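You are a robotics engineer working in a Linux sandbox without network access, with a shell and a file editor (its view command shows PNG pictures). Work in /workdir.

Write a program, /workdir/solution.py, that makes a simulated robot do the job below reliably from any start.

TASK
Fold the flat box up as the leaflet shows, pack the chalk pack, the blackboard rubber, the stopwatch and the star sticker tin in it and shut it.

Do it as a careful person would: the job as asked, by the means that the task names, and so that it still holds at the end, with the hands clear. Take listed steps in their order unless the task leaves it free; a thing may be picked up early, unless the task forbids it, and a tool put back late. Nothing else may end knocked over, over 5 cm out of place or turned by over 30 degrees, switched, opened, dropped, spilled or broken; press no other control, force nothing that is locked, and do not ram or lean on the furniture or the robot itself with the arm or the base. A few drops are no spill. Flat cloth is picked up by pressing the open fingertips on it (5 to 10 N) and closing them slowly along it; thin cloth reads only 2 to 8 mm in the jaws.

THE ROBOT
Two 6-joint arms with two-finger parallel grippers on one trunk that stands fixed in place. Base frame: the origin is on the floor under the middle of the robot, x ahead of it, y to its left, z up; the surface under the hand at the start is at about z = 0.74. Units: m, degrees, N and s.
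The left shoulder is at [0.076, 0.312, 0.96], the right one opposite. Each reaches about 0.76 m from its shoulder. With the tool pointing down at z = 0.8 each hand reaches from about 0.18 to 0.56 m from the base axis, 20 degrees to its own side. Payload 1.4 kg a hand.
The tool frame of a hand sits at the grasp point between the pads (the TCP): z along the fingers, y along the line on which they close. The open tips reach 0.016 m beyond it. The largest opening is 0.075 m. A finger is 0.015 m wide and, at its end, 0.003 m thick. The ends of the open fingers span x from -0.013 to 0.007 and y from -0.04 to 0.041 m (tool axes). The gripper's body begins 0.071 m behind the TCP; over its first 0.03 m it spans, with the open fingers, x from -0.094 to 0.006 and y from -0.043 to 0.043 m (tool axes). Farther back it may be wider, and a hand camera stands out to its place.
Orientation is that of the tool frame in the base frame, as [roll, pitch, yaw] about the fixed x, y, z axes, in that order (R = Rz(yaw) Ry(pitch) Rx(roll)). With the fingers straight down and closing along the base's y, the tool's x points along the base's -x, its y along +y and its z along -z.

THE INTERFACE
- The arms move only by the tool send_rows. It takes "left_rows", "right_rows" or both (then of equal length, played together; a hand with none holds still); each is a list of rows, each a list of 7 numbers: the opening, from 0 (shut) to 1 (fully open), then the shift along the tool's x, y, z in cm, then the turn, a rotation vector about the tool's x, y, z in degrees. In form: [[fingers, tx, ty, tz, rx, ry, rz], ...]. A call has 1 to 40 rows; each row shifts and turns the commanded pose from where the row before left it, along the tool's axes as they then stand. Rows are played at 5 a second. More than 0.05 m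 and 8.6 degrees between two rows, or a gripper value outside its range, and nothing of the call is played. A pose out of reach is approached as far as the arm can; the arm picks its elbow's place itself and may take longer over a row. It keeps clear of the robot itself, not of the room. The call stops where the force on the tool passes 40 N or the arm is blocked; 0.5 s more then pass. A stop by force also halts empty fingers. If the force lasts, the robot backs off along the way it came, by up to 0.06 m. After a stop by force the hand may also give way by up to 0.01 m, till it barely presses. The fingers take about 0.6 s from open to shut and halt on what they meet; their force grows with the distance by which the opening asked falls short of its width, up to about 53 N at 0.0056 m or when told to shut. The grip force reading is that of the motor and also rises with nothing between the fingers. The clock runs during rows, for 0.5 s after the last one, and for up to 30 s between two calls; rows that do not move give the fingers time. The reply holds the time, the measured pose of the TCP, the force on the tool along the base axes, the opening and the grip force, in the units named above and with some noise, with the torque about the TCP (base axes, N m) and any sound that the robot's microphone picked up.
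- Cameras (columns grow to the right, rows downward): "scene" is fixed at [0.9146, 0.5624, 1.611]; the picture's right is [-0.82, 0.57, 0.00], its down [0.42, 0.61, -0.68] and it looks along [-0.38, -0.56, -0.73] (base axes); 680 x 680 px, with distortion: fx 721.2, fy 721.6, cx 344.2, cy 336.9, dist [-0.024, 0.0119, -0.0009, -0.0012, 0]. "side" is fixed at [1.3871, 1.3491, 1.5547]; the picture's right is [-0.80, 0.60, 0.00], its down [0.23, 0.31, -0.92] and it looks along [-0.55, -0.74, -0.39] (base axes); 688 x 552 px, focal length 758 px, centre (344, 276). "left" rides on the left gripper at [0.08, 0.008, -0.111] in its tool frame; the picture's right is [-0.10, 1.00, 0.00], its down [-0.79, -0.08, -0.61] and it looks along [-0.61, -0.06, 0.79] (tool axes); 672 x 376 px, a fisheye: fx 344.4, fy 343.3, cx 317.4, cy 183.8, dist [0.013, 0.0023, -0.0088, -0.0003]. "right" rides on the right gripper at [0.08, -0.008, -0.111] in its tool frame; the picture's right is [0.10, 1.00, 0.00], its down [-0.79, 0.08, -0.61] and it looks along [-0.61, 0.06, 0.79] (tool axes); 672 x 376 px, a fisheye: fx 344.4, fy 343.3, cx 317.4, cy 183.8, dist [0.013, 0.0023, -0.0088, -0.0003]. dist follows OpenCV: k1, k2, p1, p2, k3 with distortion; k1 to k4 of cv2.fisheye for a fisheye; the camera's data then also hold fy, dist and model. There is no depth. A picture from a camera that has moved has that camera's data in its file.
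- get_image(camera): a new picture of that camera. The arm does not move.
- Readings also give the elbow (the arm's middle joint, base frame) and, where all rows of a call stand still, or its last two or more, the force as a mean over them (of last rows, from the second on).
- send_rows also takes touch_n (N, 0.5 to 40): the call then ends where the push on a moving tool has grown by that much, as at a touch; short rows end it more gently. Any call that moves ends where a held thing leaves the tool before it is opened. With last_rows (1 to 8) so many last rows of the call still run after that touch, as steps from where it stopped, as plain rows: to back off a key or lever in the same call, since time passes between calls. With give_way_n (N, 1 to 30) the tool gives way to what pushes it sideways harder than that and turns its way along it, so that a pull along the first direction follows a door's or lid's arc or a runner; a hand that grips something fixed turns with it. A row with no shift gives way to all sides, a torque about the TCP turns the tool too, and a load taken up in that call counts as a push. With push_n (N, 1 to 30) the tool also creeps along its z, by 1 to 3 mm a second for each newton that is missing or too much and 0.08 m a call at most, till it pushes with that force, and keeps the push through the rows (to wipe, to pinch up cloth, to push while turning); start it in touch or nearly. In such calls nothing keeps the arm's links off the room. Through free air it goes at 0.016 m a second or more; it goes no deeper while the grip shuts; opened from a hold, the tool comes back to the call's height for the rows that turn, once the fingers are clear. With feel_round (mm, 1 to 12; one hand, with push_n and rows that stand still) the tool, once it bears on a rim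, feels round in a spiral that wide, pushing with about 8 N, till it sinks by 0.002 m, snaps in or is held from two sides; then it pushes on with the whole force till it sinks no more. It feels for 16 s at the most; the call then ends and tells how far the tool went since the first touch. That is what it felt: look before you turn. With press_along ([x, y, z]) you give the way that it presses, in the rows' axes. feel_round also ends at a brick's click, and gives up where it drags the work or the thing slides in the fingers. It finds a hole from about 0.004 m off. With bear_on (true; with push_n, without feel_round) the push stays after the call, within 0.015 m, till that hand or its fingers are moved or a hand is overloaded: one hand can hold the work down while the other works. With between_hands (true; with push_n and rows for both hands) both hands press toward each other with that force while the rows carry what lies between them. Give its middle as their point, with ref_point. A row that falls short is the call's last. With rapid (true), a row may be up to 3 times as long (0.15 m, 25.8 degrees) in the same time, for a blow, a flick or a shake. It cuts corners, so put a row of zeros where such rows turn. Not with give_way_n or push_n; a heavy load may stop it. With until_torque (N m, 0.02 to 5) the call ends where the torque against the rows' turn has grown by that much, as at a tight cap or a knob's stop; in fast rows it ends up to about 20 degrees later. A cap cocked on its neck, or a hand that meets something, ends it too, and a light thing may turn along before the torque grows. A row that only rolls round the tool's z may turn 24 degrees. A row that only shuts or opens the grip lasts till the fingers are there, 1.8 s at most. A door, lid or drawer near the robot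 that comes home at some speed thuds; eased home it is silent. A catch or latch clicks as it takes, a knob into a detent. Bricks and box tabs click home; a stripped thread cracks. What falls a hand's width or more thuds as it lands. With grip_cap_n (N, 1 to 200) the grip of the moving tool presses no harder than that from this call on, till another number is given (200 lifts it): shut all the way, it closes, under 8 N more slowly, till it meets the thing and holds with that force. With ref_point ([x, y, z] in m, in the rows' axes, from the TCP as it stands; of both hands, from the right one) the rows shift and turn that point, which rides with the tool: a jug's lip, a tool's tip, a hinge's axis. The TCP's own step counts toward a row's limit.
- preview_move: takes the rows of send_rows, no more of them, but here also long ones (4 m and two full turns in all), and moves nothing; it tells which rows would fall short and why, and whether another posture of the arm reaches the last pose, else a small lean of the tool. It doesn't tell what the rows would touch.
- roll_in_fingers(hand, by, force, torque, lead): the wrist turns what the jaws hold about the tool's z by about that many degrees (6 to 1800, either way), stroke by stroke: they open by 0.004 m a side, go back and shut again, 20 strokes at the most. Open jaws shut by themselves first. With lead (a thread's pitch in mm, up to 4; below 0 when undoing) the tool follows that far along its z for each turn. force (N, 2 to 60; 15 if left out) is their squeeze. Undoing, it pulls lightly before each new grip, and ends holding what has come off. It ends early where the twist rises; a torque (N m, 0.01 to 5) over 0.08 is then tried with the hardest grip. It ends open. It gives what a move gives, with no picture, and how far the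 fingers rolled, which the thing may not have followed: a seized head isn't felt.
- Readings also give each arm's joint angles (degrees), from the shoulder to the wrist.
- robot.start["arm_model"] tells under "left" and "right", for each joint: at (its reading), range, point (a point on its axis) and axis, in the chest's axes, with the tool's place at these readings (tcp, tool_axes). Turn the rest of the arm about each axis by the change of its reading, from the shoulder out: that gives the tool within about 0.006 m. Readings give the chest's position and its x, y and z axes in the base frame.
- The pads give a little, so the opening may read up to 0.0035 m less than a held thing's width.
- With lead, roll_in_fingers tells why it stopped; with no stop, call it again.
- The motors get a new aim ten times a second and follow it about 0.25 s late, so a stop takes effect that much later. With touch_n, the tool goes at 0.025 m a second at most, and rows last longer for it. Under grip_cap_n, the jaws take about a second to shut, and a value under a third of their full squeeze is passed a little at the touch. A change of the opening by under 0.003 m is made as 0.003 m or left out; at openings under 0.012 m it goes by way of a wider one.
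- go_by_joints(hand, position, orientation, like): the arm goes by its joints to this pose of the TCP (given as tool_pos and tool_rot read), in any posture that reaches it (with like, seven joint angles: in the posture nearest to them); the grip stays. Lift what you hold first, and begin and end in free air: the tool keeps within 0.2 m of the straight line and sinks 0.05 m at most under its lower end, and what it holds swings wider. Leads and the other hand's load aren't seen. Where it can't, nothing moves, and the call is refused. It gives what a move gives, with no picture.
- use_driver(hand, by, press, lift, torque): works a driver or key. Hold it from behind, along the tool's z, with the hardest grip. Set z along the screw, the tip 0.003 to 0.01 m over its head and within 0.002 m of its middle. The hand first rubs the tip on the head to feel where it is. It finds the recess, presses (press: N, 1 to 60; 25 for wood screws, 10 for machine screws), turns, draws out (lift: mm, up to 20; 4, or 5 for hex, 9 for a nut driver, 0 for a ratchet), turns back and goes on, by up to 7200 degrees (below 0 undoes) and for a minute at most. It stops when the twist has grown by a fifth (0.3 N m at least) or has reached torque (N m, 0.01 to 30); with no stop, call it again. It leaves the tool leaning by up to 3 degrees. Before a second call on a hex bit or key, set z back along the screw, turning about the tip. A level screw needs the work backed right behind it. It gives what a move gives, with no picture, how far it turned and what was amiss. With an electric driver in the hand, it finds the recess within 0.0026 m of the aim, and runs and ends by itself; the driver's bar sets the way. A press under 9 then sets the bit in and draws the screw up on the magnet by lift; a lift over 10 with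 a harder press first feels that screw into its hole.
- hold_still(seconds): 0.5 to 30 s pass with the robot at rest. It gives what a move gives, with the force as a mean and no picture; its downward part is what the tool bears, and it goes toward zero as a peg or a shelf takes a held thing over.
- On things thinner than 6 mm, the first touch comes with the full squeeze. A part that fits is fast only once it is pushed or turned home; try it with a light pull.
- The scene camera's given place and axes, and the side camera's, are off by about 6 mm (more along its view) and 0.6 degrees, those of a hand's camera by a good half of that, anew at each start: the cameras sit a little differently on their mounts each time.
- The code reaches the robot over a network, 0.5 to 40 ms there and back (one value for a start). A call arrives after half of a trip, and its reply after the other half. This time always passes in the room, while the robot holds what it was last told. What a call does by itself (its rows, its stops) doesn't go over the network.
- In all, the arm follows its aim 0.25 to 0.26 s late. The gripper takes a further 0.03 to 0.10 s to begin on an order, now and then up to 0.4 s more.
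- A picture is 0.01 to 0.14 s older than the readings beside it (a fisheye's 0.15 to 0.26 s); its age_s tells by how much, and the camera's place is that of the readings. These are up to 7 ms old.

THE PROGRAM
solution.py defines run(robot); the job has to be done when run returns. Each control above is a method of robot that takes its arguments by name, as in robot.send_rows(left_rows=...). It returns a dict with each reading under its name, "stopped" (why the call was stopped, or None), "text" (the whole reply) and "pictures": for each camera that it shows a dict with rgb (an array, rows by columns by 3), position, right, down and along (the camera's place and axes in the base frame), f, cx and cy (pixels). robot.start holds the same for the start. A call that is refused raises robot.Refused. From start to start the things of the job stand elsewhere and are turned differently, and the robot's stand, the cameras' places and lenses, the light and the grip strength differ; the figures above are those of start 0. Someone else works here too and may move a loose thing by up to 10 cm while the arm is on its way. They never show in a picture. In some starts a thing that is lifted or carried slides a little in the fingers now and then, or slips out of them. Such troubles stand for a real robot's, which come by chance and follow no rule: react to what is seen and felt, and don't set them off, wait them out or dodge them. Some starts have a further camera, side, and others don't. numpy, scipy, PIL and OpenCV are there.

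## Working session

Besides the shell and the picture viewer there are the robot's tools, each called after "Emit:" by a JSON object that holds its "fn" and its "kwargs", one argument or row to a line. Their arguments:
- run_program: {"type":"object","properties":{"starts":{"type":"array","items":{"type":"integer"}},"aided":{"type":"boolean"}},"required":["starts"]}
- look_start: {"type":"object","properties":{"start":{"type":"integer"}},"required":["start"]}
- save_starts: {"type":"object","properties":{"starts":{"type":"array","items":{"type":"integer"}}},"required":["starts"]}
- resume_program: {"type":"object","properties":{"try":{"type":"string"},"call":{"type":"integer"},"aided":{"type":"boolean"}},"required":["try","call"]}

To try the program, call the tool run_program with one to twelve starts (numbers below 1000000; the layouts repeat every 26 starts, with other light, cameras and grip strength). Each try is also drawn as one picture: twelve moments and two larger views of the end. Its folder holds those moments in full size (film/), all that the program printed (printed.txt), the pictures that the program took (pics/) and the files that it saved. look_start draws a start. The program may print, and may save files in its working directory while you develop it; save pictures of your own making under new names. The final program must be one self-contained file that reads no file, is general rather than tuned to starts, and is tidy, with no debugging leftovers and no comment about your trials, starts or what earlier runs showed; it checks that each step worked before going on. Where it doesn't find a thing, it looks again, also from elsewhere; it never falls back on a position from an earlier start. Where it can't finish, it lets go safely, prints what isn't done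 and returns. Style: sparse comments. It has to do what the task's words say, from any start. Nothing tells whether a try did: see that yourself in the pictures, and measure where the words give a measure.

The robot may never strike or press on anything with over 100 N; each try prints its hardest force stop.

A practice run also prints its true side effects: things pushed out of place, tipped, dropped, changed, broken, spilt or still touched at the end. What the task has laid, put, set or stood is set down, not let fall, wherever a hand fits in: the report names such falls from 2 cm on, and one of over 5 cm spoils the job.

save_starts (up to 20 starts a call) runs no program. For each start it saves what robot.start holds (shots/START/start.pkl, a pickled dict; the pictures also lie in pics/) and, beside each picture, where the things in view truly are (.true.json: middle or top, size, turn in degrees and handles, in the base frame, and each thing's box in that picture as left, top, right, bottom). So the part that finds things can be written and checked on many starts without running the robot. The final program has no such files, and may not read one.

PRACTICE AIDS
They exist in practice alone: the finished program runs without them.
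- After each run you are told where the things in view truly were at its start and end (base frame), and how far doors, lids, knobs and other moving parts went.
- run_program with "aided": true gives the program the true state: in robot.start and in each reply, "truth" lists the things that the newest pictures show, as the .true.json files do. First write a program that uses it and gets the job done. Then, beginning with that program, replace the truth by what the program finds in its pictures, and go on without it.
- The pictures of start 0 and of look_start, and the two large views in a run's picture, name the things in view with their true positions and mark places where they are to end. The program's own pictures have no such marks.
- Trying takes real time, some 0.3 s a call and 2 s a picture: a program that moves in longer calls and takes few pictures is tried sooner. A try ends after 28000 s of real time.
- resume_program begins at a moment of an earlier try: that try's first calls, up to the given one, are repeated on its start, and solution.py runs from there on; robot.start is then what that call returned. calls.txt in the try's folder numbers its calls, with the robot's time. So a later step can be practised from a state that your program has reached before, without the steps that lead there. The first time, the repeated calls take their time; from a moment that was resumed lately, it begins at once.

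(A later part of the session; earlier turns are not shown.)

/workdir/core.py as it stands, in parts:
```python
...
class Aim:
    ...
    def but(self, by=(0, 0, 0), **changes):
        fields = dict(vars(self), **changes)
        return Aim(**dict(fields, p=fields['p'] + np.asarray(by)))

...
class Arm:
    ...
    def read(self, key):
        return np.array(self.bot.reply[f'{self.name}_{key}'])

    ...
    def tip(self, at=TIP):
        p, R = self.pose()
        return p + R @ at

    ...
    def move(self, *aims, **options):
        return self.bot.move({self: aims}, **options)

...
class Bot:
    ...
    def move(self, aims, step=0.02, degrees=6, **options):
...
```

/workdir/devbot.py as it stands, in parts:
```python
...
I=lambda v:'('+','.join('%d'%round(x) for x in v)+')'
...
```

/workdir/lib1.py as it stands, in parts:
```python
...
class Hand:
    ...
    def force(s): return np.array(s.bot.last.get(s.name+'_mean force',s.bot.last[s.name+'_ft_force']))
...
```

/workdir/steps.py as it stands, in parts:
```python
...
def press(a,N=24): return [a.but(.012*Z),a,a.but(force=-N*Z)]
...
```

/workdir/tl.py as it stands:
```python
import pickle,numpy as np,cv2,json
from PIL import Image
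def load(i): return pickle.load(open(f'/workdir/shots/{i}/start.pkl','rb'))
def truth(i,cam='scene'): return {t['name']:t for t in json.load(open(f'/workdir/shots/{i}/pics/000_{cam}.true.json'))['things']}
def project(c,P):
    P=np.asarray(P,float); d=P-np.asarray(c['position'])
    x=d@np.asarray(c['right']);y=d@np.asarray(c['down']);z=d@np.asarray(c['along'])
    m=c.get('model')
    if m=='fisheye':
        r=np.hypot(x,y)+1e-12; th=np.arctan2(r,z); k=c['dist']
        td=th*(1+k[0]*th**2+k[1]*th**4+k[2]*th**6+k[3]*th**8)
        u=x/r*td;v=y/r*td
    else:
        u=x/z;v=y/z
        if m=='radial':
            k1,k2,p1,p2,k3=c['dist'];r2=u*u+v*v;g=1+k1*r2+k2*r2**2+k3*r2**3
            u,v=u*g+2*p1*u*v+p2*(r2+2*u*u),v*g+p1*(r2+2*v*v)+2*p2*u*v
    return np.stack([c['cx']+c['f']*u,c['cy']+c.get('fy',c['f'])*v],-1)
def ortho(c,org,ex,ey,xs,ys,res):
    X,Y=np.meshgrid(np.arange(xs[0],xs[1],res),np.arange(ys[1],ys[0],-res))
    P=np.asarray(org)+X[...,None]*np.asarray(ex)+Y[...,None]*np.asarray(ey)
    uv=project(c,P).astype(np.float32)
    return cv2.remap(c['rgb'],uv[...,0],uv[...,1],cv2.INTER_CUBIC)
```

```bash
cd /workdir && cat core.py
```

```text
import heapq

import numpy as np
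import cv2
from scipy import ndimage
from scipy.optimize import least_squares
from scipy.spatial.transform import Rotation

X, Y, Z = np.eye(3)
MM = 0.001


def turn(axis, degrees):
    return spin(np.asarray(axis, float) * np.radians(degrees))


def spin(v):
    return cv2.Rodrigues(np.asarray(v, float))[0]


def unspin(R):
    return Rotation.from_matrix(R).as_rotvec()


def unit(v):
    return v / np.linalg.norm(v, axis=-1, keepdims=True)


def heading(degrees):
    return np.array([np.cos(np.radians(degrees)), np.sin(np.radians(degrees)), 0])


def wrap(degrees, period=360):
    return (degrees + period / 2) % period - period / 2


def attitude(camera, lean=0, toward=0):
    """Fingers down, camera side at one azimuth, then the wrist leaning toward another."""
    upright = np.column_stack([heading(camera), heading(camera - 90), -Z])
    return turn(heading(toward + 90), lean) @ upright


# ---------------------------------------------------------------- arm model

LOW = np.radians([-148, -88, 2, -88, 2, -118])
HIGH = np.radians([173, 118, 175, 88, 178, 118])
UPPER, FORE, CRANK = 0.264, np.hypot(0.245, 0.06), np.arctan2(0.06, 0.245)
WRIST = np.array([0.044, 0, 0.1663])
STIFFNESS = np.array([80, 80, 80, 20, 12, 12.0])
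BACKLASH = np.radians([0.2, 0.7, 0.5, 0.3, 0.35, 0.35])
TIP = np.array([0, 0, 0.0145])
SPAN = 0.075


def forward(side, q):
    """TCP, tool axes, and a point on and the axis of each joint; side is 1 for the left arm."""
    q = np.moveaxis(q, -1, 0)[..., None]
    out = X * np.cos(q[0]) - side * Y * np.sin(q[0])
    across = Y * np.cos(q[0]) + side * X * np.sin(q[0])

    def link(pitch):
        return out * np.cos(pitch) - Z * np.sin(pitch)

    base = 0 * out + [0.06, 0.3 * side, 0.96]
    shoulder = base + 0.02 * out
    elbow = shoulder + UPPER * link(q[1] - np.pi / 2)
    knuckle = elbow + FORE * link(q[1] + q[2] - np.pi / 2 - CRANK)
    pitch = q[1] + q[2] + q[3] - np.pi / 2
    ahead, under = link(pitch), link(pitch + np.pi / 2)
    wrist = knuckle + 0.074 * ahead
    z = ahead * np.sin(q[4]) - side * across * np.cos(q[4])
    y = across * np.sin(q[4]) + side * ahead * np.cos(q[4])
    c, s = np.cos(q[5]), -side * np.sin(q[5])
    R = np.stack([c * under + s * y, c * y - s * under, z], -1)
    points = np.stack([base, shoulder, elbow, knuckle, wrist, wrist], -2)
    axes = np.stack([0 * out - side * Z, across, across, across, -side * under, -side * z], -2)
    return wrist + R @ WRIST, R, points, axes


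def inverse(side, p, R):
    """Joint angles and the margin in degrees to the nearest limit, for any stack of poses."""
    d = p - R @ WRIST - [0.06, 0.3 * side, 0.96]
    azimuth = np.arctan2(d[..., 1], d[..., 0])
    out = np.stack([np.cos(azimuth), np.sin(azimuth), 0 * azimuth], -1)
    across = np.stack([-out[..., 1], out[..., 0], 0 * azimuth], -1)
    x, z = R[..., 0], R[..., 2]
    pitch = np.arctan2(-z[..., 2], (z * out).sum(-1))
    r = np.hypot(d[..., 0], d[..., 1]) - 0.02 - 0.074 * np.cos(pitch)
    h = d[..., 2] + 0.074 * np.sin(pitch)
    cosine = (r * r + h * h - UPPER ** 2 - FORE ** 2) / (2 * UPPER * FORE)
    bend = np.arccos(np.clip(cosine, -1, 1))
    lift = np.arctan2(r, h) - np.arctan2(FORE * np.sin(bend), UPPER + FORE * np.cos(bend))
    under = -out * np.sin(pitch)[..., None] - Z * np.cos(pitch)[..., None]
    roll = np.arctan2((np.cross(z, under) * x).sum(-1), (under * x).sum(-1))
    q = np.stack([-side * azimuth, lift, bend + CRANK, pitch + np.pi / 2 - lift - bend - CRANK,
                  np.arccos(np.clip(-side * (z * across).sum(-1), -1, 1)), -side * roll], -1)
    margin = np.degrees(np.minimum(q - LOW, HIGH - q).min(-1))
    stretch = np.where(cosine < 1, np.degrees(bend) - 20, -20 - 200 * (cosine - 1))
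    return q, np.minimum(margin, stretch)


def push_torques(side, q, point, force):
    _, _, points, axes = forward(side, q)
    return (np.cross(point[..., None, :] - points, force[..., None, :]) * axes).sum(-1)


def weight_torques(side, q):
    p, R, points, axes = forward(side, q)
    centres = np.concatenate([(points[..., 1:5, :] + points[..., 2:, :]) / 2, (p + R @ [-0.04, 0, -0.09])[..., None, :]], -2)
    levers = (np.cross(centres[..., None, :, :] - points[..., None, :], -Z) * axes[..., None, :]).sum(-1)
    return np.triu(levers, -1) @ (9.81 * np.array([1.3, 1.0, 0.45, 0.4, 0.8]))


class Aim:
    """Where the tool's point `at` is to be, with the opening and the force to push with."""

    def __init__(self, p, R, width=0.0, force=(0, 0, 0), at=TIP):
        self.p, self.R, self.width = np.array(p, float), R, width
        self.force, self.at = np.array(force, float), np.array(at, float)

    @property
    def tcp(self):
        return self.p - self.R @ self.at

    def but(self, by=(0, 0, 0), **changes):
        fields = dict(vars(self), **changes)
        return Aim(**dict(fields, p=fields['p'] + np.asarray(by)))

    def toward(self, goal, step, degrees):
        start = self.tcp + self.R @ goal.at
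        w = unspin(self.R.T @ goal.R)
        n = int(np.ceil(max(np.linalg.norm(goal.p - start) / step, np.degrees(np.linalg.norm(w)) / degrees,
                            np.linalg.norm(goal.force - self.force) / 6, 0.5)))
        return [Aim(start + (goal.p - start) * t, self.R @ spin(w * t), self.width + (goal.width - self.width) * t,
                    self.force + (goal.force - self.force) * t, goal.at) for t in np.arange(1, n + 1) / n]


class Arm:
    def __init__(self, bot, name):
        self.bot, self.name = bot, name
        self.side = 1 if name == 'left' else -1
        self.errors = np.zeros(18)
        self.adopt(self.width)

    def read(self, key):
        return np.array(self.bot.reply[f'{self.name}_{key}'])

    @property
    def width(self):
        return float(self.read('grip_width'))

    def read_pose(self):
        return self.read('tool_pos'), Rotation.from_euler('xyz', self.read('tool_rot'), degrees=True).as_matrix()

    def joints(self):
        return inverse(self.side, *self.read_pose())[0]

    def offsets(self, q):
        return self.errors[:6] + self.errors[12:] * weight_torques(self.side, q)

    def pose(self):
        q = self.joints()
        return forward(self.side, q + self.offsets(q))[:2]

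    def tip(self, at=TIP):
        p, R = self.pose()
        return p + R @ at

    def adopt(self, width):
        """Take the measured pose as the commanded one, as the robot does after a stop."""
        self.q, self.slack, self.bias = self.joints(), np.zeros(6), np.zeros(6)
        self.command = self.read_pose()
        self.aim = Aim(self.tip(), self.pose()[1], width)

    def motor_joints(self, q):
        return q - self.offsets(q - self.errors[:6])

    def command_for(self, aim):
        true = inverse(self.side, aim.tcp, aim.R)[0]
        q = self.motor_joints(true)
        self.slack = np.clip(self.slack + (q - self.q) / np.radians(0.25), -1, 1)
        self.q, self.aim = q, aim
        torques = push_torques(self.side, true, aim.p, aim.force)
        return forward(self.side, q + self.slack * BACKLASH + self.bias + torques / STIFFNESS)[:2]

    def trace(self, aims, step, degrees):
        path = [self.aim]
        for aim in aims:
            path += path[-1].toward(aim, step, degrees)
        return path[1:]

    def move(self, *aims, **options):
        return self.bot.move({self: aims}, **options)

    def follow(self, *aims, stride=2, most=8, **options):
        """Move in short calls, leaning against whatever holds the soft joints back, by up to `most` N."""
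        cap = most * np.array([0.5, 0.5, 0.4, 0.25, 0.18, 0.06]) / STIFFNESS
        for i in range(0, len(aims), stride):
            if not self.move(*aims[i:i + stride], **options):
                return False
            self.bias = np.clip(self.bias + 0.7 * (self.q - self.joints()), -cap, cap)
        return True

    def relax(self):
        self.bias = np.zeros(6)

    def jump(self, aim):
        q = self.motor_joints(inverse(self.side, aim.tcp, aim.R)[0])
        p, R = forward(self.side, q)[:2]
        self.bot.call('go_by_joints', hand=self.name, position=p.tolist(),
                      orientation=Rotation.from_matrix(R).as_euler('xyz', degrees=True).tolist(),
                      like=np.insert(np.degrees(q), 2, 0).tolist())
        self.q, self.slack, self.command = q, np.zeros(6), (p, R)
        self.aim = aim.but(width=self.aim.width, force=np.zeros(3))


class Bot:
    def __init__(self, robot):
        self.robot, self.reply = robot, robot.start
        self.left, self.right = Arm(self, 'left'), Arm(self, 'right')

    def call(self, control, **arguments):
        reply = getattr(self.robot, control)(**arguments)
        if 'left_tool_pos' in reply:
            self.reply = reply
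        return reply

    def wait(self, seconds):
        while seconds >= 0.5:
            self.call('hold_still', seconds=float(min(seconds, 30)))
            seconds -= 30

    def rows(self, paths):
        rows = {arm: [] for arm in paths}
        for i in range(max(map(len, paths.values()))):
            goals = {arm: arm.command_for(path[min(i, len(path) - 1)]) for arm, path in paths.items()}
            steps = {arm: (p - arm.command[0], unspin(arm.command[1].T @ R)) for arm, (p, R) in goals.items()}
            n = int(np.ceil(max(max(np.linalg.norm(d) / 0.048, np.linalg.norm(w) / 0.145, 1) for d, w in steps.values())))
            for arm, (d, w) in steps.items():
                for _ in range(n):
                    p, R = arm.command
                    grip = float(np.clip(arm.aim.width / SPAN, 0, 1))
                    rows[arm].append([grip, *(100 * R.T @ d / n).tolist(), *np.degrees(w / n).tolist()])
                    arm.command = p + d / n, R @ spin(w / n)
        return rows

    def move(self, aims, step=0.02, degrees=6, **options):
        rows = self.rows({arm: arm.trace(path, step, degrees) for arm, path in aims.items()})
        for i in range(0, max(map(len, rows.values())), 40):
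            part = {f'{arm.name}_rows': r[i:i + 40] for arm, r in rows.items()}
            self.check(part)
            if self.call('send_rows', **part, **options)['stopped']:
                for arm in rows:
                    arm.adopt(arm.aim.width)
                return False
        return True
```

```bash
cd /workdir && cat plan.py devbot.py
```

```text
# ---------------------------------------------------------------- the box

TABLE = 0.74


def _panels():
    panels = {
        'base': (None, None, 0, (-101.5, 101.5, -86.5, 86.5)),
        'front': ('base', -Y, 86.5, (-101.5, 101.5, -135.6, -86.5)),
        'top': ('front', -Y, 135.6, (-98.5, 98.5, -142.4, -135.6)),
        'inner': ('top', -Y, 142.4, (-98.5, 98.5, -190.5, -142.4)),
        'back': ('base', Y, 86.5, (-101.5, 101.5, 86.5, 136.1)),
        'lid': ('back', Y, 136.1, (-97.5, 97.5, 136.1, 298.5)),
        'tuck': ('lid', Y, 298.5, (-92, 92, 298.5, 338.5)),
    }
    for s, side in ((-1, 'left'), (1, 'right')):
        def span(a, b):
            return tuple(sorted((s * a, s * b)))
        panels[f'{side} side'] = ('base', s * X, 101.5, span(101.5, 150.8) + (-83.2, 83.2))
        panels[f'{side} front ear'] = (f'{side} side', -Y, 83.2, span(104.5, 150) + (-142, -83.2))
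        panels[f'{side} back ear'] = (f'{side} side', Y, 83.2, span(104.5, 150) + (83.2, 138))
        panels[f'{side} wing'] = ('lid', s * X, 97.5, span(97.5, 137.8) + (150, 285))
    return panels


PANELS = _panels()  # parent, way out from the crease, the crease's distance, extent in the flat blank (mm)
MID = 1.4


class Box:
    """The blank's pose and its folds. Points are given in mm as they lie in the flat blank."""

    def __init__(self, origin, yaw, angles=None):
        self.origin, self.yaw = np.array(origin, float), yaw
        self.angles = dict(angles or dict.fromkeys(PANELS, 0.0))
        self.R = turn(Z, yaw)
        self.frames = {'base': (self.R, self.origin)}

    def folded(self, angles):
        return Box(self.origin, self.yaw, {**self.angles, **angles})

    def frame(self, name):
        if name not in self.frames:
            parent, out, distance, _ = PANELS[name]
            R, t = self.frame(parent)
            crease = (out * distance + MID * Z) * MM
            fold = turn(np.cross(out, Z), self.angles[name])
            self.frames[name] = R @ fold, t + R @ (crease - fold @ crease)
        return self.frames[name]

    def point(self, p, name='base'):
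        R, t = self.frame(name)
        return t + np.asarray(p, float) @ R.T * MM

    def local(self, p, name='base'):
        R, t = self.frame(name)
        return (p - t) @ R / MM

    def aim(self, p, R, width=0, force=(0, 0, 0), name='base', at=TIP):
        axes = self.frame(name)[0]
        return Aim(self.point(p, name), axes @ R, width * MM, axes @ np.asarray(force, float), at)

    def distance(self, points, skip=()):
        nearest = np.full(points.shape[:-1], 1e3)
        for name, (_, _, _, (x0, x1, y0, y1)) in PANELS.items():
            if name not in skip and self.frame(name)[0][2, 2] < 0.99:
                p = self.local(points, name)
                nearest = np.minimum(nearest, np.linalg.norm(p - np.clip(p, [x0, y0, 0], [x1, y1, 3]), axis=-1))
        return nearest * MM


# ---------------------------------------------------------------- room to move

FINGER_BALLS = np.array([[0, 3, 8, 6], [-8, 5, -15, 12], [-12, 12, -40, 14], [-42, 12, -42, 14], [-76, 11, -58, 16]]) * MM
HAND_BALLS = np.array([[-72, 22, -78, 25], [-72, -22, -78, 25], [-18, 22, -78, 25], [-18, -22, -78, 25],
                       [-44, 0, -120, 33], [85, 0, -122, 22], [40, 0, -115, 14], [-44, 0, -166, 37]]) * MM
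RADII = np.r_[FINGER_BALLS[:, 3], FINGER_BALLS[:, 3], HAND_BALLS[:, 3], 0.035, 0.03, 0.045, 0.03, 0.034, 0.038, 0.045]
FINGERS = slice(0, 10)
BEHIND_FINGERS = slice(10, None)
HAND = slice(0, 20)


def arm_balls(side, q, width):
    p, R, joints, axes = forward(side, q)
    finger = FINGER_BALLS[:, :3] + width[..., None, None] / 2 * Y
    hand = np.concatenate([finger, finger * [1, -1, 1], HAND_BALLS[:, :3] + 0 * p[..., None, :]], -2)
    elbow, knuckle, wrist = (joints[..., [j], :] for j in (2, 3, 4))
    motor = side * axes[..., [4], :]
    links = [wrist + 0.069 * motor, (wrist + knuckle) / 2 + 0.062 * motor]
    links += [knuckle + (elbow - knuckle) * t for t in (0, 0.25, 0.5, 0.75, 1)]
    return np.concatenate([p[..., None, :] + hand @ np.swapaxes(R, -1, -2), *links], -2)


class Sweep:
    """An arm at many aims, as balls. The robot guards itself by the commanded pose, so that one is kept too."""

    def __init__(self, arm, aims):
        p, tcp, R, width, force = (np.array([getattr(aim, name) for aim in aims])
                                   for name in ('p', 'tcp', 'R', 'width', 'force'))
        q, margin = inverse(arm.side, tcp, R)
        commanded = arm.motor_joints(q) + push_torques(arm.side, q, p, force) / STIFFNESS
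        self.balls, self.commanded = arm_balls(arm.side, q, width), arm_balls(arm.side, commanded, width)
        x, y, z = np.moveaxis(self.commanded[:, HAND], -1, 0)
        beam = np.hypot(np.maximum(x - 0.164, 0), np.maximum(z - 0.852, 0))
        post = np.hypot(np.maximum(np.hypot(x - 0.06, np.abs(y) - 0.3) - 0.052, 0), np.maximum(z - 0.99, 0))
        body = (np.minimum(beam, post) - RADII[HAND]).min(-1) - 0.005
        table = (self.balls[..., 2] - RADII)[:, BEHIND_FINGERS].min(-1) - TABLE
        limits = np.degrees(np.minimum(commanded - LOW, HIGH - commanded).min(-1))
        joints = np.min([margin + 8, limits, 152 - np.degrees(commanded[:, 2])], 0) * 0.002
        self.room = np.min([body, table, joints], 0)

    def gap_to(self, other):
        ours, theirs = self.commanded, other.commanded.reshape(-1, 3)
        squares = (ours ** 2).sum(-1)[..., None] + (theirs ** 2).sum(-1) - 2 * ours @ theirs.T
        return ((np.sqrt(np.maximum(squares, 0)) - np.tile(RADII, len(other.room))).min(-1) - RADII).min(-1)

    def gap_from(self, obstacle, part=HAND, **options):
        return (obstacle.distance(self.balls[:, part], **options) - RADII[part]).min(-1)


class GiveUp(Exception):
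    pass


def joint_line(arm, start, goal):
    q0, q1 = (inverse(arm.side, aim.tcp, aim.R)[0] for aim in (start, goal))
    n = int(np.degrees(np.abs(q1 - q0) * [1.4, 1.4, 1.4, 1, 1, 1]).max() / 7) + 1
    p, R = forward(arm.side, q0 + (q1 - q0) * np.linspace(0, 1, n + 1)[:, None])[:2]
    return [Aim(*pose, goal.width, at=np.zeros(3)) for pose in zip(p, R)]


def parking(arm):
    base = np.array([0.06, 0.3 * arm.side, 0])
    turns = -arm.side * np.array([-25, 5, 35, 60])
    return [Aim(base + reach * heading(a) + 0.93 * Z, attitude(a + 180, 20, a + 180), arm.aim.width)
            for a, reach in zip(turns, (0.31, 0.31, 0.33, 0.38))]


def travel(bot, goals, obstacles):
    """Take one or both hands to their goals through free air; the other one steps aside if it has to."""
    arms = bot.left, bot.right
    stops = [[arm.aim, goals.get(arm, arm.aim)] + parking(arm) for arm in arms]
    for arm, own in zip(arms, stops):
        own += [aim.but(Z * (0.93 - aim.p[2])) for aim in own[:2] if aim.p[2] < 0.9]
    still = [[Sweep(arm, [aim]) for aim in own] for arm, own in zip(arms, stops)]
    lines = {}

    def cost(k, a, b, other):
        if (k, a, b) not in lines:
            line = joint_line(arms[k], stops[k][a], stops[k][b])
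            sweep = Sweep(arms[k], line)
            room = np.min([sweep.room + 0.015, sweep.balls[:, FINGERS, 2].min(-1) - TABLE - 0.02]
                          + [sweep.gap_from(thing) for thing in obstacles], 0)
            lines[k, a, b] = line, sweep, room
        line, sweep, room = lines[k, a, b]
        room = np.minimum(room, sweep.gap_to(still[1 - k][other]))
        need = min([0.015] + [room[end] - 0.003 for end, stop in ((0, a), (-1, b)) if stop < 2])
        return 4 + len(line) + 1e4 * max(0, need - room.min())

    queue, seen = [(0, (0, 0), [])], set()
    while True:
        total, state, legs = heapq.heappop(queue)
        if all(at == 1 or arm not in goals for arm, at in zip(arms, state)):
            break
        if state not in seen:
            seen.add(state)
            for k in (0, 1):
                for b in range(1, len(stops[k])):
                    after = (b, state[1]) if k == 0 else (state[0], b)
                    if after not in seen:
                        heapq.heappush(queue, (total + cost(k, state[k], b, state[1 - k]), after, legs + [(k, state[k], b)]))
    if total > 300:
        raise GiveUp('no free way for the arms')
    for k, a, b in legs:
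        if not arms[k].move(*lines[k, a, b][0][1:], step=0.045, degrees=8):
            raise GiveUp('an arm met something on its way')
        arms[k].aim = stops[k][b].but(force=np.zeros(3))

import pickle
SHORT={'left side':'Ls','right side':'Rs','left front ear':'LF','right front ear':'RF','left back ear':'LB','right back ear':'RB','front wall':'F','wall top':'T','inner wall':'I','back wall':'B','lid':'lid','lid flap':'tuck','left lid wing':'Lw','right lid wing':'Rw'}
NAME={'front wall':'front','wall top':'top','inner wall':'inner','back wall':'back','lid flap':'tuck','left lid wing':'left wing','right lid wing':'right wing'}
I=lambda v:'('+','.join('%d'%round(x) for x in v)+')'
class Dev(Bot):
    def __init__(s,robot,n,base=0,run=None):
        s.n=base;s.states={};s.log=[];s.angles={};s.robot=robot
        s.reply=robot.start if 'left_tool_pos' in robot.start else robot.hold_still(seconds=.5)
        s.note(s.reply)
        s.left,s.right=Arm(s,'left'),Arm(s,'right')
        cal=pickle.load(open(f'/workdir/cal{n}.pkl','rb'))
        for a in(s.left,s.right): a.errors=cal[a.name];a.adopt(a.width if a.width>.004 else 0)
        s.locate()
        if run and not hasattr(robot,'st'):
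            s.states={k:v for k,v in pickle.load(open(f'/workdir/runs/{run}/state.pkl','rb')).items() if k<=base}
            for a,(c,aim,q,sl) in zip((s.left,s.right),s.states[base]): a.command,a.aim,a.q,a.slack=c,Aim(**aim),q,sl
    def keep(s):
        if hasattr(s,'left'): s.states[s.n]=[(a.command,vars(a.aim),a.q,a.slack) for a in(s.left,s.right)]
    def note(s,r):
        s.truth={x['name']:x for x in r.get('truth',[])}
        if 'flat box' in s.truth: s.tbox=s.truth['flat box']
    def call(s,control,**kw):
        r=Bot.call(s,control,**kw);s.n+=control!='preview_move' or PREVIEW_COUNTS
        if r.get('truth'): s.note(r)
        if r.get('stopped'): print('  stopped',s.n,r['stopped'])
        return r
    def check(s,part):
        t=s.call('preview_move',**part)['text']
        if 'short' in t: raise Exception(('SHORT',s.n,t[t.index('('):][:110],t[:40]))
    def locate(s):
        t=s.truth;s.o=np.array(s.tbox['centre']);s.o[2]=.74;s.yaw=s.tbox['yaw']
        if 'flat box back wall' in t and 'flat box front wall' in t:
            d=np.array(t['flat box back wall']['pivot'])-t['flat box front wall']['pivot'];s.yaw=np.degrees(np.arctan2(d[1],d[0]))-90
        s.B=turn(Z,s.yaw)
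        s.box=Box(s.o,s.yaw,s.box.angles if hasattr(s,'box') else None).folded({NAME.get(k,k):t['flat box '+k]['now'] for k in SHORT if 'flat box '+k in t and not hasattr(s.robot,'st')})
    def A(s,p,R,w=0,F=(0,0,0),side=0):
        at=TIP if side==0 else TIP+Y*side*w/2000
        return Aim(s.o+s.B@np.array(p,float)/1000,s.B@R,w/1000,s.B@np.array(F,float),at)
    def inbox(s,p): return 1000*s.B.T@(p-s.o)
    def ang(s,k):
        k={v:n for n,v in SHORT.items()}[k];return s.truth.get('flat box '+k,{'now':np.nan})['now']
    def st(s,tag='',*arms):
        s.keep();t=s.truth;out=f"{tag} #{s.n} t{s.reply['time_s']:.0f}"
        if 'flat box' in t: out+=f" box{I(s.inbox(np.array(t['flat box']['centre'])))} {wrap(t['flat box']['yaw']-s.yaw):.0f} t{t['flat box']['tilt']}"
        out+=' '+' '.join(f"{v}={t['flat box '+k]['now']:.0f}" for k,v in SHORT.items() if 'flat box '+k in t and abs(t['flat box '+k]['now'])>1.6)
        for h in arms: out+=f" |{h.name[0]} {I(s.inbox(h.tip(h.aim.at)))} e{I(1000*s.B.T@(h.tip(h.aim.at)-h.aim.p))} F{I(s.B.T@h.read('ft_force'))} w{1000*h.width:.0f}"
        print(out)
    def pic(s,cam,tag=''):
        p=s.call('get_image',camera=cam)['pictures'][cam]
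        s.log.append(dict(n=s.n,cam=cam,pic=p,truth=s.truth,tag=tag,read={k:v for k,v in s.reply.items() if k not in('pictures','truth','text')}))
        return p
    def dump(s): pickle.dump(s.log,open('log.pkl','wb'));pickle.dump(s.states,open('state.pkl','wb'))
PREVIEW_COUNTS=True
```

```bash
cd /workdir && cat steps.py e8.py; cat mock.py
```

```text
def hold(b,arm,p,R,N=24):
    return [b.A((p[0],p[1],12),R),b.A((p[0],p[1],3),R),b.A((p[0],p[1],3),R,F=(0,0,-N))]
def unhold(arm,h=.09):
    a=arm.aim.but(force=np.zeros(3));return [a,a.but(Z*.012),a.but(Z*h)]
def push(b,hinge,out,L,th,R0,F,h=13,lean=None):
    lean=np.clip(65-th,-10,40) if lean is None else lean
    t,m=np.radians(th),np.radians(max(th,90-lean))
    u=lambda a:out*np.cos(a)+Z*np.sin(a);v=lambda a:-out*np.sin(a)+Z*np.cos(a)
    return b.A(np.array(hinge)+L*u(t)-h*u(m)-4.5*v(m),turn(np.cross(Z,out),lean)@R0,0,F*v(t))
def finger_points():
    h=np.arange(0,60,2.)
    t=np.interp(h,[0,20,30,50,70],[2.3,5.5,10,22,28]);x=-5-h*np.interp(h,[0,70],[.9,1.28])
    return np.concatenate([np.c_[xx+0*h,s*t,-h] for xx in(6,x) for s in(-1,1)])
FP=finger_points()
def touch(b,p,n,R,up,room,F):
    """tip near p (on the flap's middle plane); n = push direction; the flap reaches `room` further along up"""
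    P=FP@R.T;ok=P@up<room+.5
    return b.A(p-n*((P[ok]@n).max()+1.5),R,0,F*n)
def ear(b,s,sy,ths,ph,R,F,r=33,depth=14):
    t,f=np.radians(ths),np.radians(ph);u=np.array([s*np.cos(t),0,np.sin(t)]);v=np.array([-s*np.sin(t),0,np.cos(t)])
    e=Y*sy*np.cos(f)+v*np.sin(f);n=-Y*sy*np.sin(f)+v*np.cos(f)
    return touch(b,np.array([s*101.5,sy*83.2,1.4])+u*(48-depth)+e*r,n,R,u,depth,F)
def pick_holder(b,arm,sweep,spots,boxes,N=12):
    c=[b.box.aim((*p,3),attitude(cam,l,t),force=-N*Z) for p in spots for cam in range(0,360,30) for l,t in [(0,0)]+[(l,t) for l in(15,30,42) for t in range(0,360,45)]]
    S=Sweep(arm,c);i=np.where(S.room>.008)[0];c=[c[j] for j in i];S=Sweep(arm,c)
    m=np.minimum(S.room+.005,S.gap_to(sweep)-.005)
    for x in boxes: m=np.minimum(m,S.gap_from(x))
    lean=np.array([np.degrees(np.arccos(-a.R[2,2])) for a in c])
    j=np.argmax(np.minimum(m,.03)-lean*.0003);return c[j].but(force=0*Z),m[j]
def press(a,N=24): return [a.but(.012*Z),a,a.but(force=-N*Z)]
def ear_plans(b,k,top):
    now=b.box.angles[k]
    s=1 if 'right' in k else -1;sy=1 if 'back' in k else -1;side=k.split()[0]+' side';out=[]
    for arm in(b.right,b.left):
      for flip in(1,-1):
        for f0 in(now,now+15,now+30):
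          for ths in(90,80):
            Rg=np.column_stack([flip*sy*Y,np.cross(-s*X,flip*sy*Y),-s*X])
            f=lambda ph,w=0,Rg=Rg,ths=ths,flip=flip:b.box.folded({side:ths,k:ph}).aim((s*130,sy*(83.2+(42 if flip>0 else 25)),MID),Rg,w,name=k)
            S=Sweep(arm,[f(f0,55).but(.04*Z)]+[f(a) for a in np.linspace(f0,top,6)])
            out.append((min(S.room.min(),.02)-(f0-now)*.0002-(90-ths)*.0002,arm,f,f0,S,(arm.name,flip,f0,ths,round(S.room.min()*1000))))
    return sorted(out,key=lambda x:-x[0])

def fold_ear(b,k,top=135):
    best=[]
    for top in(135,110):
      for sc,P,f,f0,S,info in ear_plans(b,k,top)[:4]:
        if sc<0 or f0>top-30: continue
        H=b.left if P is b.right else b.right
        h,m=pick_holder(b,H,S,[(x,y) for x in(-65,0,65) for y in(-165,-115,-45,45,112,170,240)],[b.box.folded({k:a}) for a in(0,45,90,135)])
        best.append((min(sc,m-.01)-(135-top)*.0004,P,H,f,f0,top,h,info,m))
    _,P,H,f,f0,top,h,info,m=max(best,key=lambda x:x[0])
    print(k,info,top,I(b.box.local(h.p)),round(m*1000))
    travel(b,{P:f(f0,55).but(.04*Z),H:h.but(.08*Z)},[b.box])
    b.move({H:press(h,10),P:[f(f0,55)]},step=.012)
    P.move(*[f(f0,w) for w in(40,25,10,0,0,0)])
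    P.move(*[f(a) for a in np.linspace(f0,top,15)]);b.st('top',P,H)
    b.wait(20 if top>130 else 0)
    P.move(*[f(a) for a in np.linspace(top,top*.57,9)],*[f(top*.57,w) for w in (10,20,30,30,30)])
    b.move({P:unhold(P,.06),H:unhold(H)});b.box=b.box.folded({k:top*.57});b.locate();b.st('off')
    if top<130: fold_ear(b,k)
def yz(b,y,z,a,w,finger,cam,F=(0,0),g=None):
    """finger: -1 front one, +1 back one; its pad tip at (y,z); a: wrist leans to the front"""
    cam,x,t=cam;R=turn(X,a)@attitude(cam,t,180);sd=finger*np.sign(R[1,1])
    return b.box.aim((x,y,z),R,w if g is None else g,(0,*F),at=TIP+Y*sd*w/2000)
def front_plan(b,cam):
    c=lambda d:np.cos(np.radians(d));s=lambda d:np.sin(np.radians(d))
    def arc(th,a,S,d=0):
        r=104-d;return yz(b,-86.5-r*c(th)-1.5*s(th),1.4+r*s(th)-1.5*c(th),-a,40,-1,cam,(S*c(th)+3*s(th)*(S>0),-S*s(th)+3*c(th)*(S>0)))
    P={}
    P['down']=[yz(b,-198,z,3,40,-1,cam) for z in(60,10,0)]+[yz(b,-198,0,3,40,-1,cam,(0,-3))]
    P['butt']=[yz(b,y,0,2,40,-1,cam,(S,-4)) for y,S in((-196,2),(-194,4),(-192,8),(-191,11))]
    P['lift']=[arc(th,min(th*.7,20),11) for th in(4,12,21,30,38,45)]
    P['lower']=[arc(th,min(th*.7,20),S) for th,S in((36,9),(28,7),(22,3))]+[arc(20,5,0,-12)]
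    P['hook']=[yz(b,-215,30,15,0,1,cam),yz(b,-210,12,35,0,1,cam),yz(b,-200,4,38,0,1,cam),yz(b,-178,4,38,0,1,cam)]
    def up(th):
        a=np.interp(th,[10,50,90],[28,28,20]);m=max(th,90-a);w=np.interp(th,[30,70],[0,62])
        return yz(b,-86.5-104*c(th)+16*c(m)-4*s(m),1.4+104*s(th)-16*s(m)-4*c(m),a,w,1,(cam[0],np.interp(th,[45,90],[cam[1],-30]),np.interp(th,[45,90],[cam[2],0])),(3*s(th),3*c(th)))
    P['up']=[up(t) for t in range(15,91,5)]
    cam=(cam[0],-30,0)
    def over(p):
        r=36;y=-86.5+6.8*s(p/2)+r*s(p)-4*c(p);z=50.6+6.8*c(p/2)+r*c(p)+2*s(p)
        a=np.interp(p,[0,90,140,180],[20,20,6,0]);w=min(62,(y+89)/c(a)+np.interp(p,[60,100],[25,0])) if p>60 else 62
        F=np.interp(p,[0,30,100,180],[4,7,7,0])
        return yz(b,y,z,a,w,1,cam,(F*max(c(p),0),-F*s(p)))
    P['over']=[over(p) for p in range(10,91,10)];P['over2']=[over(p) for p in range(100,141,10)]
    P['in']=[over(p) for p in range(150,181,10)];e=P['in'][-1];P['pinch']=[e.but(width=0)]*4
    P['off']=[yz(b,-83,20,0,30,0,cam)]*3+[yz(b,-83,90,0,30,0,cam)]
    return P
def fold_front(b):
    L,R=b.left,b.right;best=[]
    for cam in[(c,x,t) for c in(0,180) for x in(-25,-87) for t in(0,15,30)]:
        P=front_plan(b,cam);S=Sweep(L,sum(P.values(),[]));best.append((min(S.room.min(),.015)-cam[2]*.0003,P))
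    P=max(best,key=lambda x:x[0])[1];S=Sweep(L,sum(P.values(),[])[::3])
    h,m=pick_holder(b,R,S,[(x,y) for x in(-30,0,30,65) for y in(0,25,50)],[b.box]);print(I(b.box.local(h.p)),round(m*1000))
    travel(b,{L:P['down'][0],R:h.but(.08*Z)},[b.box])
    b.move({R:press(h,18),L:P['down']},step=.012);b.st('down',L,R)
    for k in list(P)[1:]:
        L.move(*P[k],step=.02,degrees=8);b.st(k,L)
        print(*[l for l in b.reply['text'].split('\n') if 'click' in l or 'sound' in l],end='')
    R.move(*unhold(R))
def about(aim,p,axis,deg):
    Q=turn(axis,deg);return aim.but(p=p+Q@(aim.p-p),R=Q@aim.R)
def crease_front(b,top=50):
    L,R=b.left,b.right;box=b.box;c=[];piv=box.point((0,-86.5,MID));ax=box.R@X
    for cam in(-90,90):
        for lean in(0,15,25):
          for y in(20,50):
            g=box.aim((101.5,y,26),attitude(cam,lean,90));path=[about(g,piv,ax,a) for a in np.linspace(0,top,11)];S=Sweep(R,[g.but(.06*Z,width=.04)]+path[::2])
            if S.room.min()<.005: continue
            h,m=pick_holder(b,L,S,[(x,-116) for x in(-50,-20,10)],[box],20);c.append((min(m,S.room.min()),g,path,h,(cam,lean,y)))
    m,g,path,h,info=max(c,key=lambda x:x[0]);print(info,round(m*1000),I(box.local(h.p)))
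    travel(b,{R:g.but(.06*Z,width=.04),L:h.but(.08*Z)},[box])
    b.move({L:press(h,20),R:[g.but(width=.04)]},step=.012);R.move(*[g.but(width=w) for w in(.03,.015,0,0,0)]);b.st('grip',L,R)
    R.move(*path);b.st('tipped',L,R);R.move(*path[:3:-1]);L.move(*unhold(L)[:1],h.but(.02*Z),h.but(.07*Z-.04*box.R@Y));R.move(*path[3::-1]);b.st('back',R)
    R.move(*[g.but(width=w) for w in(.01,.02,.03,.03)],g.but(.06*Z,width=.03));b.locate();b.st('free')
def fold_front(b):
    L,R=b.left,b.right;best=[];t0=b.box.angles['front'] or 24
    for cam in[(c,x,t) for c in(0,180) for x in(-30,-60) for t in(0,15)]:
        P=front_plan(b,cam);P['up']=[a for a,t in zip(P['up'],range(15,91,5)) if t>t0-5];s=P['up'][0].but(force=0*Z)
        P=dict(down=[s.but(b.box.R@[0,-.025,.05]),s.but(b.box.R@[0,-.025,0])],**{k:P[k] for k in('up','over','over2','in','pinch','off')})
        S=Sweep(L,sum(P.values(),[]));best.append((min(S.room.min(),.015)-cam[2]*.0003,P,cam))
    m,P,cam=max(best,key=lambda x:x[0]);S=Sweep(L,sum(P.values(),[])[::3]);print(cam,m)
    h,m=pick_holder(b,R,S,[(x,y) for x in(-30,0,30,65) for y in(0,25,50)],[b.box]);print(I(b.box.local(h.p)),round(m*1000))
    travel(b,{L:P['down'][0],R:h.but(.08*Z)},[b.box])
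    b.move({R:press(h,18),L:P['down']},step=.012);b.st('down',L,R)
    for k in list(P)[1:]:
        if k in('pinch','off'): L.relax();L.move(*P[k])
        else: L.follow(*P[k],stride=3 if k=='up' else 2,degrees=8)
        b.st(k,L)
        print(*[l for l in b.reply['text'].split('\n') if 'click' in l or 'sound' in l],end='')
    R.move(*unhold(R));b.st('done')
def run(robot):
    b=Dev(robot,14,192,'030_start14');L,R=b.left,b.right;A=b.A
    try:
        b.box=b.box.folded({'left side':77,'right side':81,'front':19,**{k:79 for k in PANELS if 'ear' in k}})
        fold_front(b);b.pic('scene');b.pic('left')
    finally: b.dump()
import sys,runpy,pickle,numpy as np,os,json,glob
from tl import load,truth
from core import *
import core
def rpy(a): return Rotation.from_euler('xyz',a,degrees=True).as_matrix()
class Mock:
    class Refused(Exception): pass
    def __init__(s,n,pose=None):
        s.start=load(n);t={}
        for c in('side','left','right','scene'): t.update(truth(n,c))
        if pose:
            t['flat box']['centre']=[pose[0],pose[1],.741];t['flat box']['yaw']=pose[2];t.pop('flat box back wall',0)
        s.start['truth']=list(t.values());s.st={}
        for h in('left','right'): s.st[h]=[np.array(s.start[h+'_tool_pos']),rpy(s.start[h+'_tool_rot']),1]
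        s.t=0
    def reply(s):
        r=dict(s.start);r['time_s']=s.t
        for h,(p,R,g) in s.st.items():
            r[h+'_tool_pos']=p.tolist();r[h+'_tool_rot']=Rotation.from_matrix(R).as_euler('xyz',degrees=True).tolist();r[h+'_grip_width']=g*.075
        return r
    def chk(s,h,seq):
        m=[inverse(1 if h=='left' else -1,p,R) for p,R in seq];i=np.argmin([x[1] for x in m])
        if m[i][1]<0: print('  REACH',h,'row',i,'/',len(m),seq[i][0].round(3),np.degrees(m[i][0]).round(),m[i][1].round())
    def send_rows(s,**kw):
        for h in s.st:
            seq=[]
            for row in kw.get(h+'_rows',[]):
                p,R,g=s.st[h];row=np.array(row)
                assert np.linalg.norm(row[1:4])<=5 and np.linalg.norm(row[4:])<=8.6,row
                p=p+R@row[1:4]/100;R=R@spin(np.radians(row[4:]));s.st[h]=[p,R,row[0]];seq.append((p,R))
            if seq: s.chk(h,seq);n=len(seq)
        s.t+=.2*n+.5
        return s.reply()
    def go_by_joints(s,hand,position,orientation,**kw):
        s.st[hand][:2]=np.array(position),rpy(orientation);s.chk(hand,[s.st[hand][:2]]);return s.reply()
    def hold_still(s,seconds): s.t+=seconds;return s.reply()
    def preview_move(s,**kw): return dict(text='',stopped=None)
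    def get_image(s,camera): return dict(pictures=s.start['pictures'],truth=s.start['truth'])
if __name__=='__main__':
    import builtins;pr=builtins.print
    m=Mock(int(sys.argv[1]),list(map(float,sys.argv[2:])));g=runpy.run_path('solution.py');f=g['run'];os.makedirs('/tmp/mock',exist_ok=True);os.chdir('/tmp/mock')
    if 'Dev' in g:
        def st(s,tag='',*a): pr(tag,end='; ')
        g['Dev'].st=st
    f(m);print('MOCK END',m.t)
```

View /workdir/start0/pics/000_scene.png

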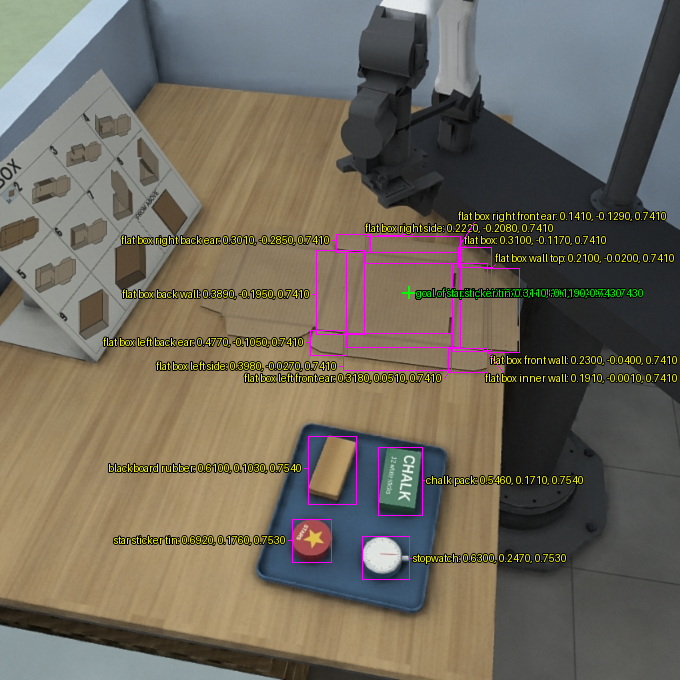

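```bash
cd /workdir && ls runs/031_start14 runs/031_start14/film && cat runs/031_start14/printed.txt | cut -c1-300 && tail -30 runs/031_start14/calls.txt | cut -c1-200; cat shots/14/pics/*scene.true.json | head -c 2500
```

```text
runs/031_start14:
calls.txt
film
film.png
log.pkl
pics
printed.txt
solution.py
state.pkl

runs/031_start14/film:
00_517s.png
01_517s.png
02_545s.png
03_545s.png
04_545s.png
05_574s.png
06_574s.png
07_582s.png
08_582s.png
09_582s.png
10_582s.png
11_582s.png
(0, -60, 15) -0.0013193799382863742
(65,25,3) 27
  stopped 198 stopped in row 11 (right hand): the force on the tool passed its limit at 40 N (the readings are from after the stop); the commanded pose is now the measured one
down #198 t560 box(1,-1,2) -0 t0 Ls=77 Rs=82 LF=76 RF=79 LB=79 RB=78 F=19 |l (-58,-213,15) e(0,0,0) F(1,0,0) w0 |r (68,26,3) e(0,0,0) F(0,0,1) w0
up #210 t566 box(3,24,2) -3 t0 Ls=77 Rs=82 LF=76 RF=79 LB=79 RB=78 F=20 |l (-31,-92,87) e(-1,-1,-2) F(-1,-4,-1) w62
over #220 t572 box(3,24,2) -3 t0 Ls=77 Rs=82 LF=76 RF=79 LB=79 RB=78 F=20 |l (-29,-59,47) e(1,-14,-10) F(0,-4,1) w52
over2 #226 t575 box(3,24,2) -3 t0 Ls=77 Rs=82 LF=76 RF=79 LB=79 RB=78 F=20 |l (-29,-47,35) e(1,7,9) F(0,-8,1) w36
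in #230 t577 box(3,24,2) -3 t0 Ls=77 Rs=82 LF=72 RF=79 LB=79 RB=78 F=20 |l (-28,-71,19) e(2,4,5) F(-1,-7,0) w13
pinch #232 t578 box(3,24,2) -3 t0 Ls=77 Rs=82 LF=65 RF=79 LB=79 RB=78 F=20 |l (-29,-71,19) e(1,4,4) F(0,1,2) w0
off #234 t580 box(3,24,2) -3 t0 Ls=77 Rs=82 LF=65 RF=79 LB=79 RB=78 F=20 |l (-29,-85,87) e(1,-2,-3) F(0,0,-3) w30
done #236 t582 box(3,24,2) -3 t0 Ls=77 Rs=82 LF=65 RF=79 LB=79 RB=78 F=20
209 565.7 s preview_move
210 566.4 s send_rows
211 566.5 s preview_move
212 567.4 s send_rows
213 567.4 s preview_move
214 568.5 s send_rows
215 568.5 s preview_move
216 569.5 s send_rows
217 569.5 s preview_move
218 570.4 s send_rows
219 570.5 s preview_move
220 571.7 s send_rows
221 571.7 s preview_move
222 572.7 s send_rows
223 572.7 s preview_move
224 574.1 s send_rows
225 574.2 s preview_move
226 574.9 s send_rows
227 574.9 s preview_move
228 575.9 s send_rows
229 575.9 s preview_move
230 576.8 s send_rows
231 576.9 s preview_move
232 578.2 s send_rows
233 578.2 s preview_move
234 580.2 s send_rows
235 580.2 s preview_move
236 582.0 s send_rows
237 582.0 s get_image
238 582.0 s get_image
{"time_s": 0.0, "things": [{"name": "flat box", "centre": [0.364, -0.112, 0.741], "size": [0.203, 0.173, 0.003], "yaw": -132.0, "tilt": 0, "foot_top_z": [0.74, 0.743], "box": [344, 296, 470, 386]}, {"name": "chalk pack", "centre": [0.488, 0.113, 0.754], "size": [0.088, 0.048, 0.02], "yaw": 51.0, "tilt": 0, "foot_top_z": [0.744, 0.764], "box": [390, 415, 437, 477]}, {"name": "flat box inside", "top": [0.366, -0.113, 0.743], "size": [0.176, 0.136], "yaw": -132.0}, {"name": "blackboard rubber", "centre": [0.558, 0.051, 0.754], "size": [0.09, 0.042, 0.021], "yaw": 44.0, "tilt": 0, "foot_top_z": [0.744, 0.765], "box": [322, 402, 373, 463]}, {"name": "stopwatch", "centre": [0.563, 0.197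, 0.753], "size": [0.05, 0.058, 0.018], "yaw": 58.0, "tilt": 0, "foot_top_z": [0.744, 0.762], "box": [371, 491, 418, 532]}, {"name": "star sticker tin", "centre": [0.633, 0.132, 0.753], "size": [0.05, 0.05, 0.019], "yaw": 33.0, "tilt": 0, "foot_top_z": [0.744, 0.763], "box": [301, 472, 341, 513]}, {"name": "flat box front wall", "centre": [0.282, -0.038, 0.741], "moves": "turns", "axis": [0.67, 0.74, 0.0], "pivot": [0.3, -0.054, 0.741], "now": -0.0, "shut_open": [90.0, 0.0], "box": [452, 312, 498, 392]}, {"name": "flat box right side", "centre": [0.28, -0.206, 0.741], "moves": "turns", "axis": [-0.74, 0.67, 0.0], "pivot": [0.296, -0.188, 0.741], "now": 0.0, "shut_open": [90.0, 0.0], "box": [378, 283, 472, 312]}, {"name": "flat box wall top", "centre": [0.261, -0.019, 0.741], "moves": "turns", "axis": [0.67, 0.74, 0.0], "pivot": [0.264, -0.022, 0.741], "now": -0.0, "shut_open": [90.0, 0.0], "box": [484, 318, 501, 391]}, {"name": "flat box left front ear", "centre": [0.365, 0.057, 0.741], "handles": [[0.342, 0.065, 0.741]], "moves": "turns", "axis": [0.67, 0.74, 0.0], "pivot": [0.387, 0.038, 0.741], "now": -0.0, "shut_open": [90.0, 0.0], "box": [444, 386, 488, 411]}, {"name": "flat box right front ear", "centre": [0.196, -0.131, 0.741], "handles": [[0.182, -0.112, 0.741]], "moves": "turns", "axis": [0.67, 0.74, 0.0], "pivot": [0.218, -0.151, 0.741], "now": -0.0, "shut_open": [90.0, 0.0], "box": [468, 298, 503, 318]}, {"name": "flat box inner wall", "centre": [0.241, -0.001, 0.741], "handles": [[0.229, 0.01, 0.741]], "moves": "turns", "axis": [0.67, 0.74, 0.0], "pivot": [0.259, -0.017, 0.741], "now": -0.0, "shut_open": [90.0, 0.0], "box": [488, 318, 528, 397]}, {"name": "flat box back wall", "centre": [0.447, -0.187, 0.741], "moves": "turns", "axis": [-0.67, -0.74, 0.0], "pivot":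 [0.
```

```bash
cd /workdir
cat >> steps.py <<'E'
def bear(b,arm,spot,N):
    arm.move(spot.but(.012*Z),spot,spot.but(force=-5*Z),step=.012)
    f0=arm.read('ft_force')
    here=spot.but(p=arm.tip(spot.at))
    ok=arm.move(here.but(force=-5*Z),here.but(force=-N*Z))
    print('bear',ok,I(1000*(here.p-spot.p)),I(f0),I(arm.read('ft_force')))
E
python - <<'E'
s=open('/workdir/steps.py').read()
i=s.rindex("b.move({R:press(h,18),L:P['down']},step=.012)")
s=s[:i]+s[i:].replace("b.move({R:press(h,18),L:P['down']},step=.012)","bear(b,R,h,20);L.move(*P['down'])",1)
open('/workdir/steps.py','w').write(s)
E
cat core.py plan.py devbot.py steps.py e8.py > solution.py
```

```text
(no output)
```

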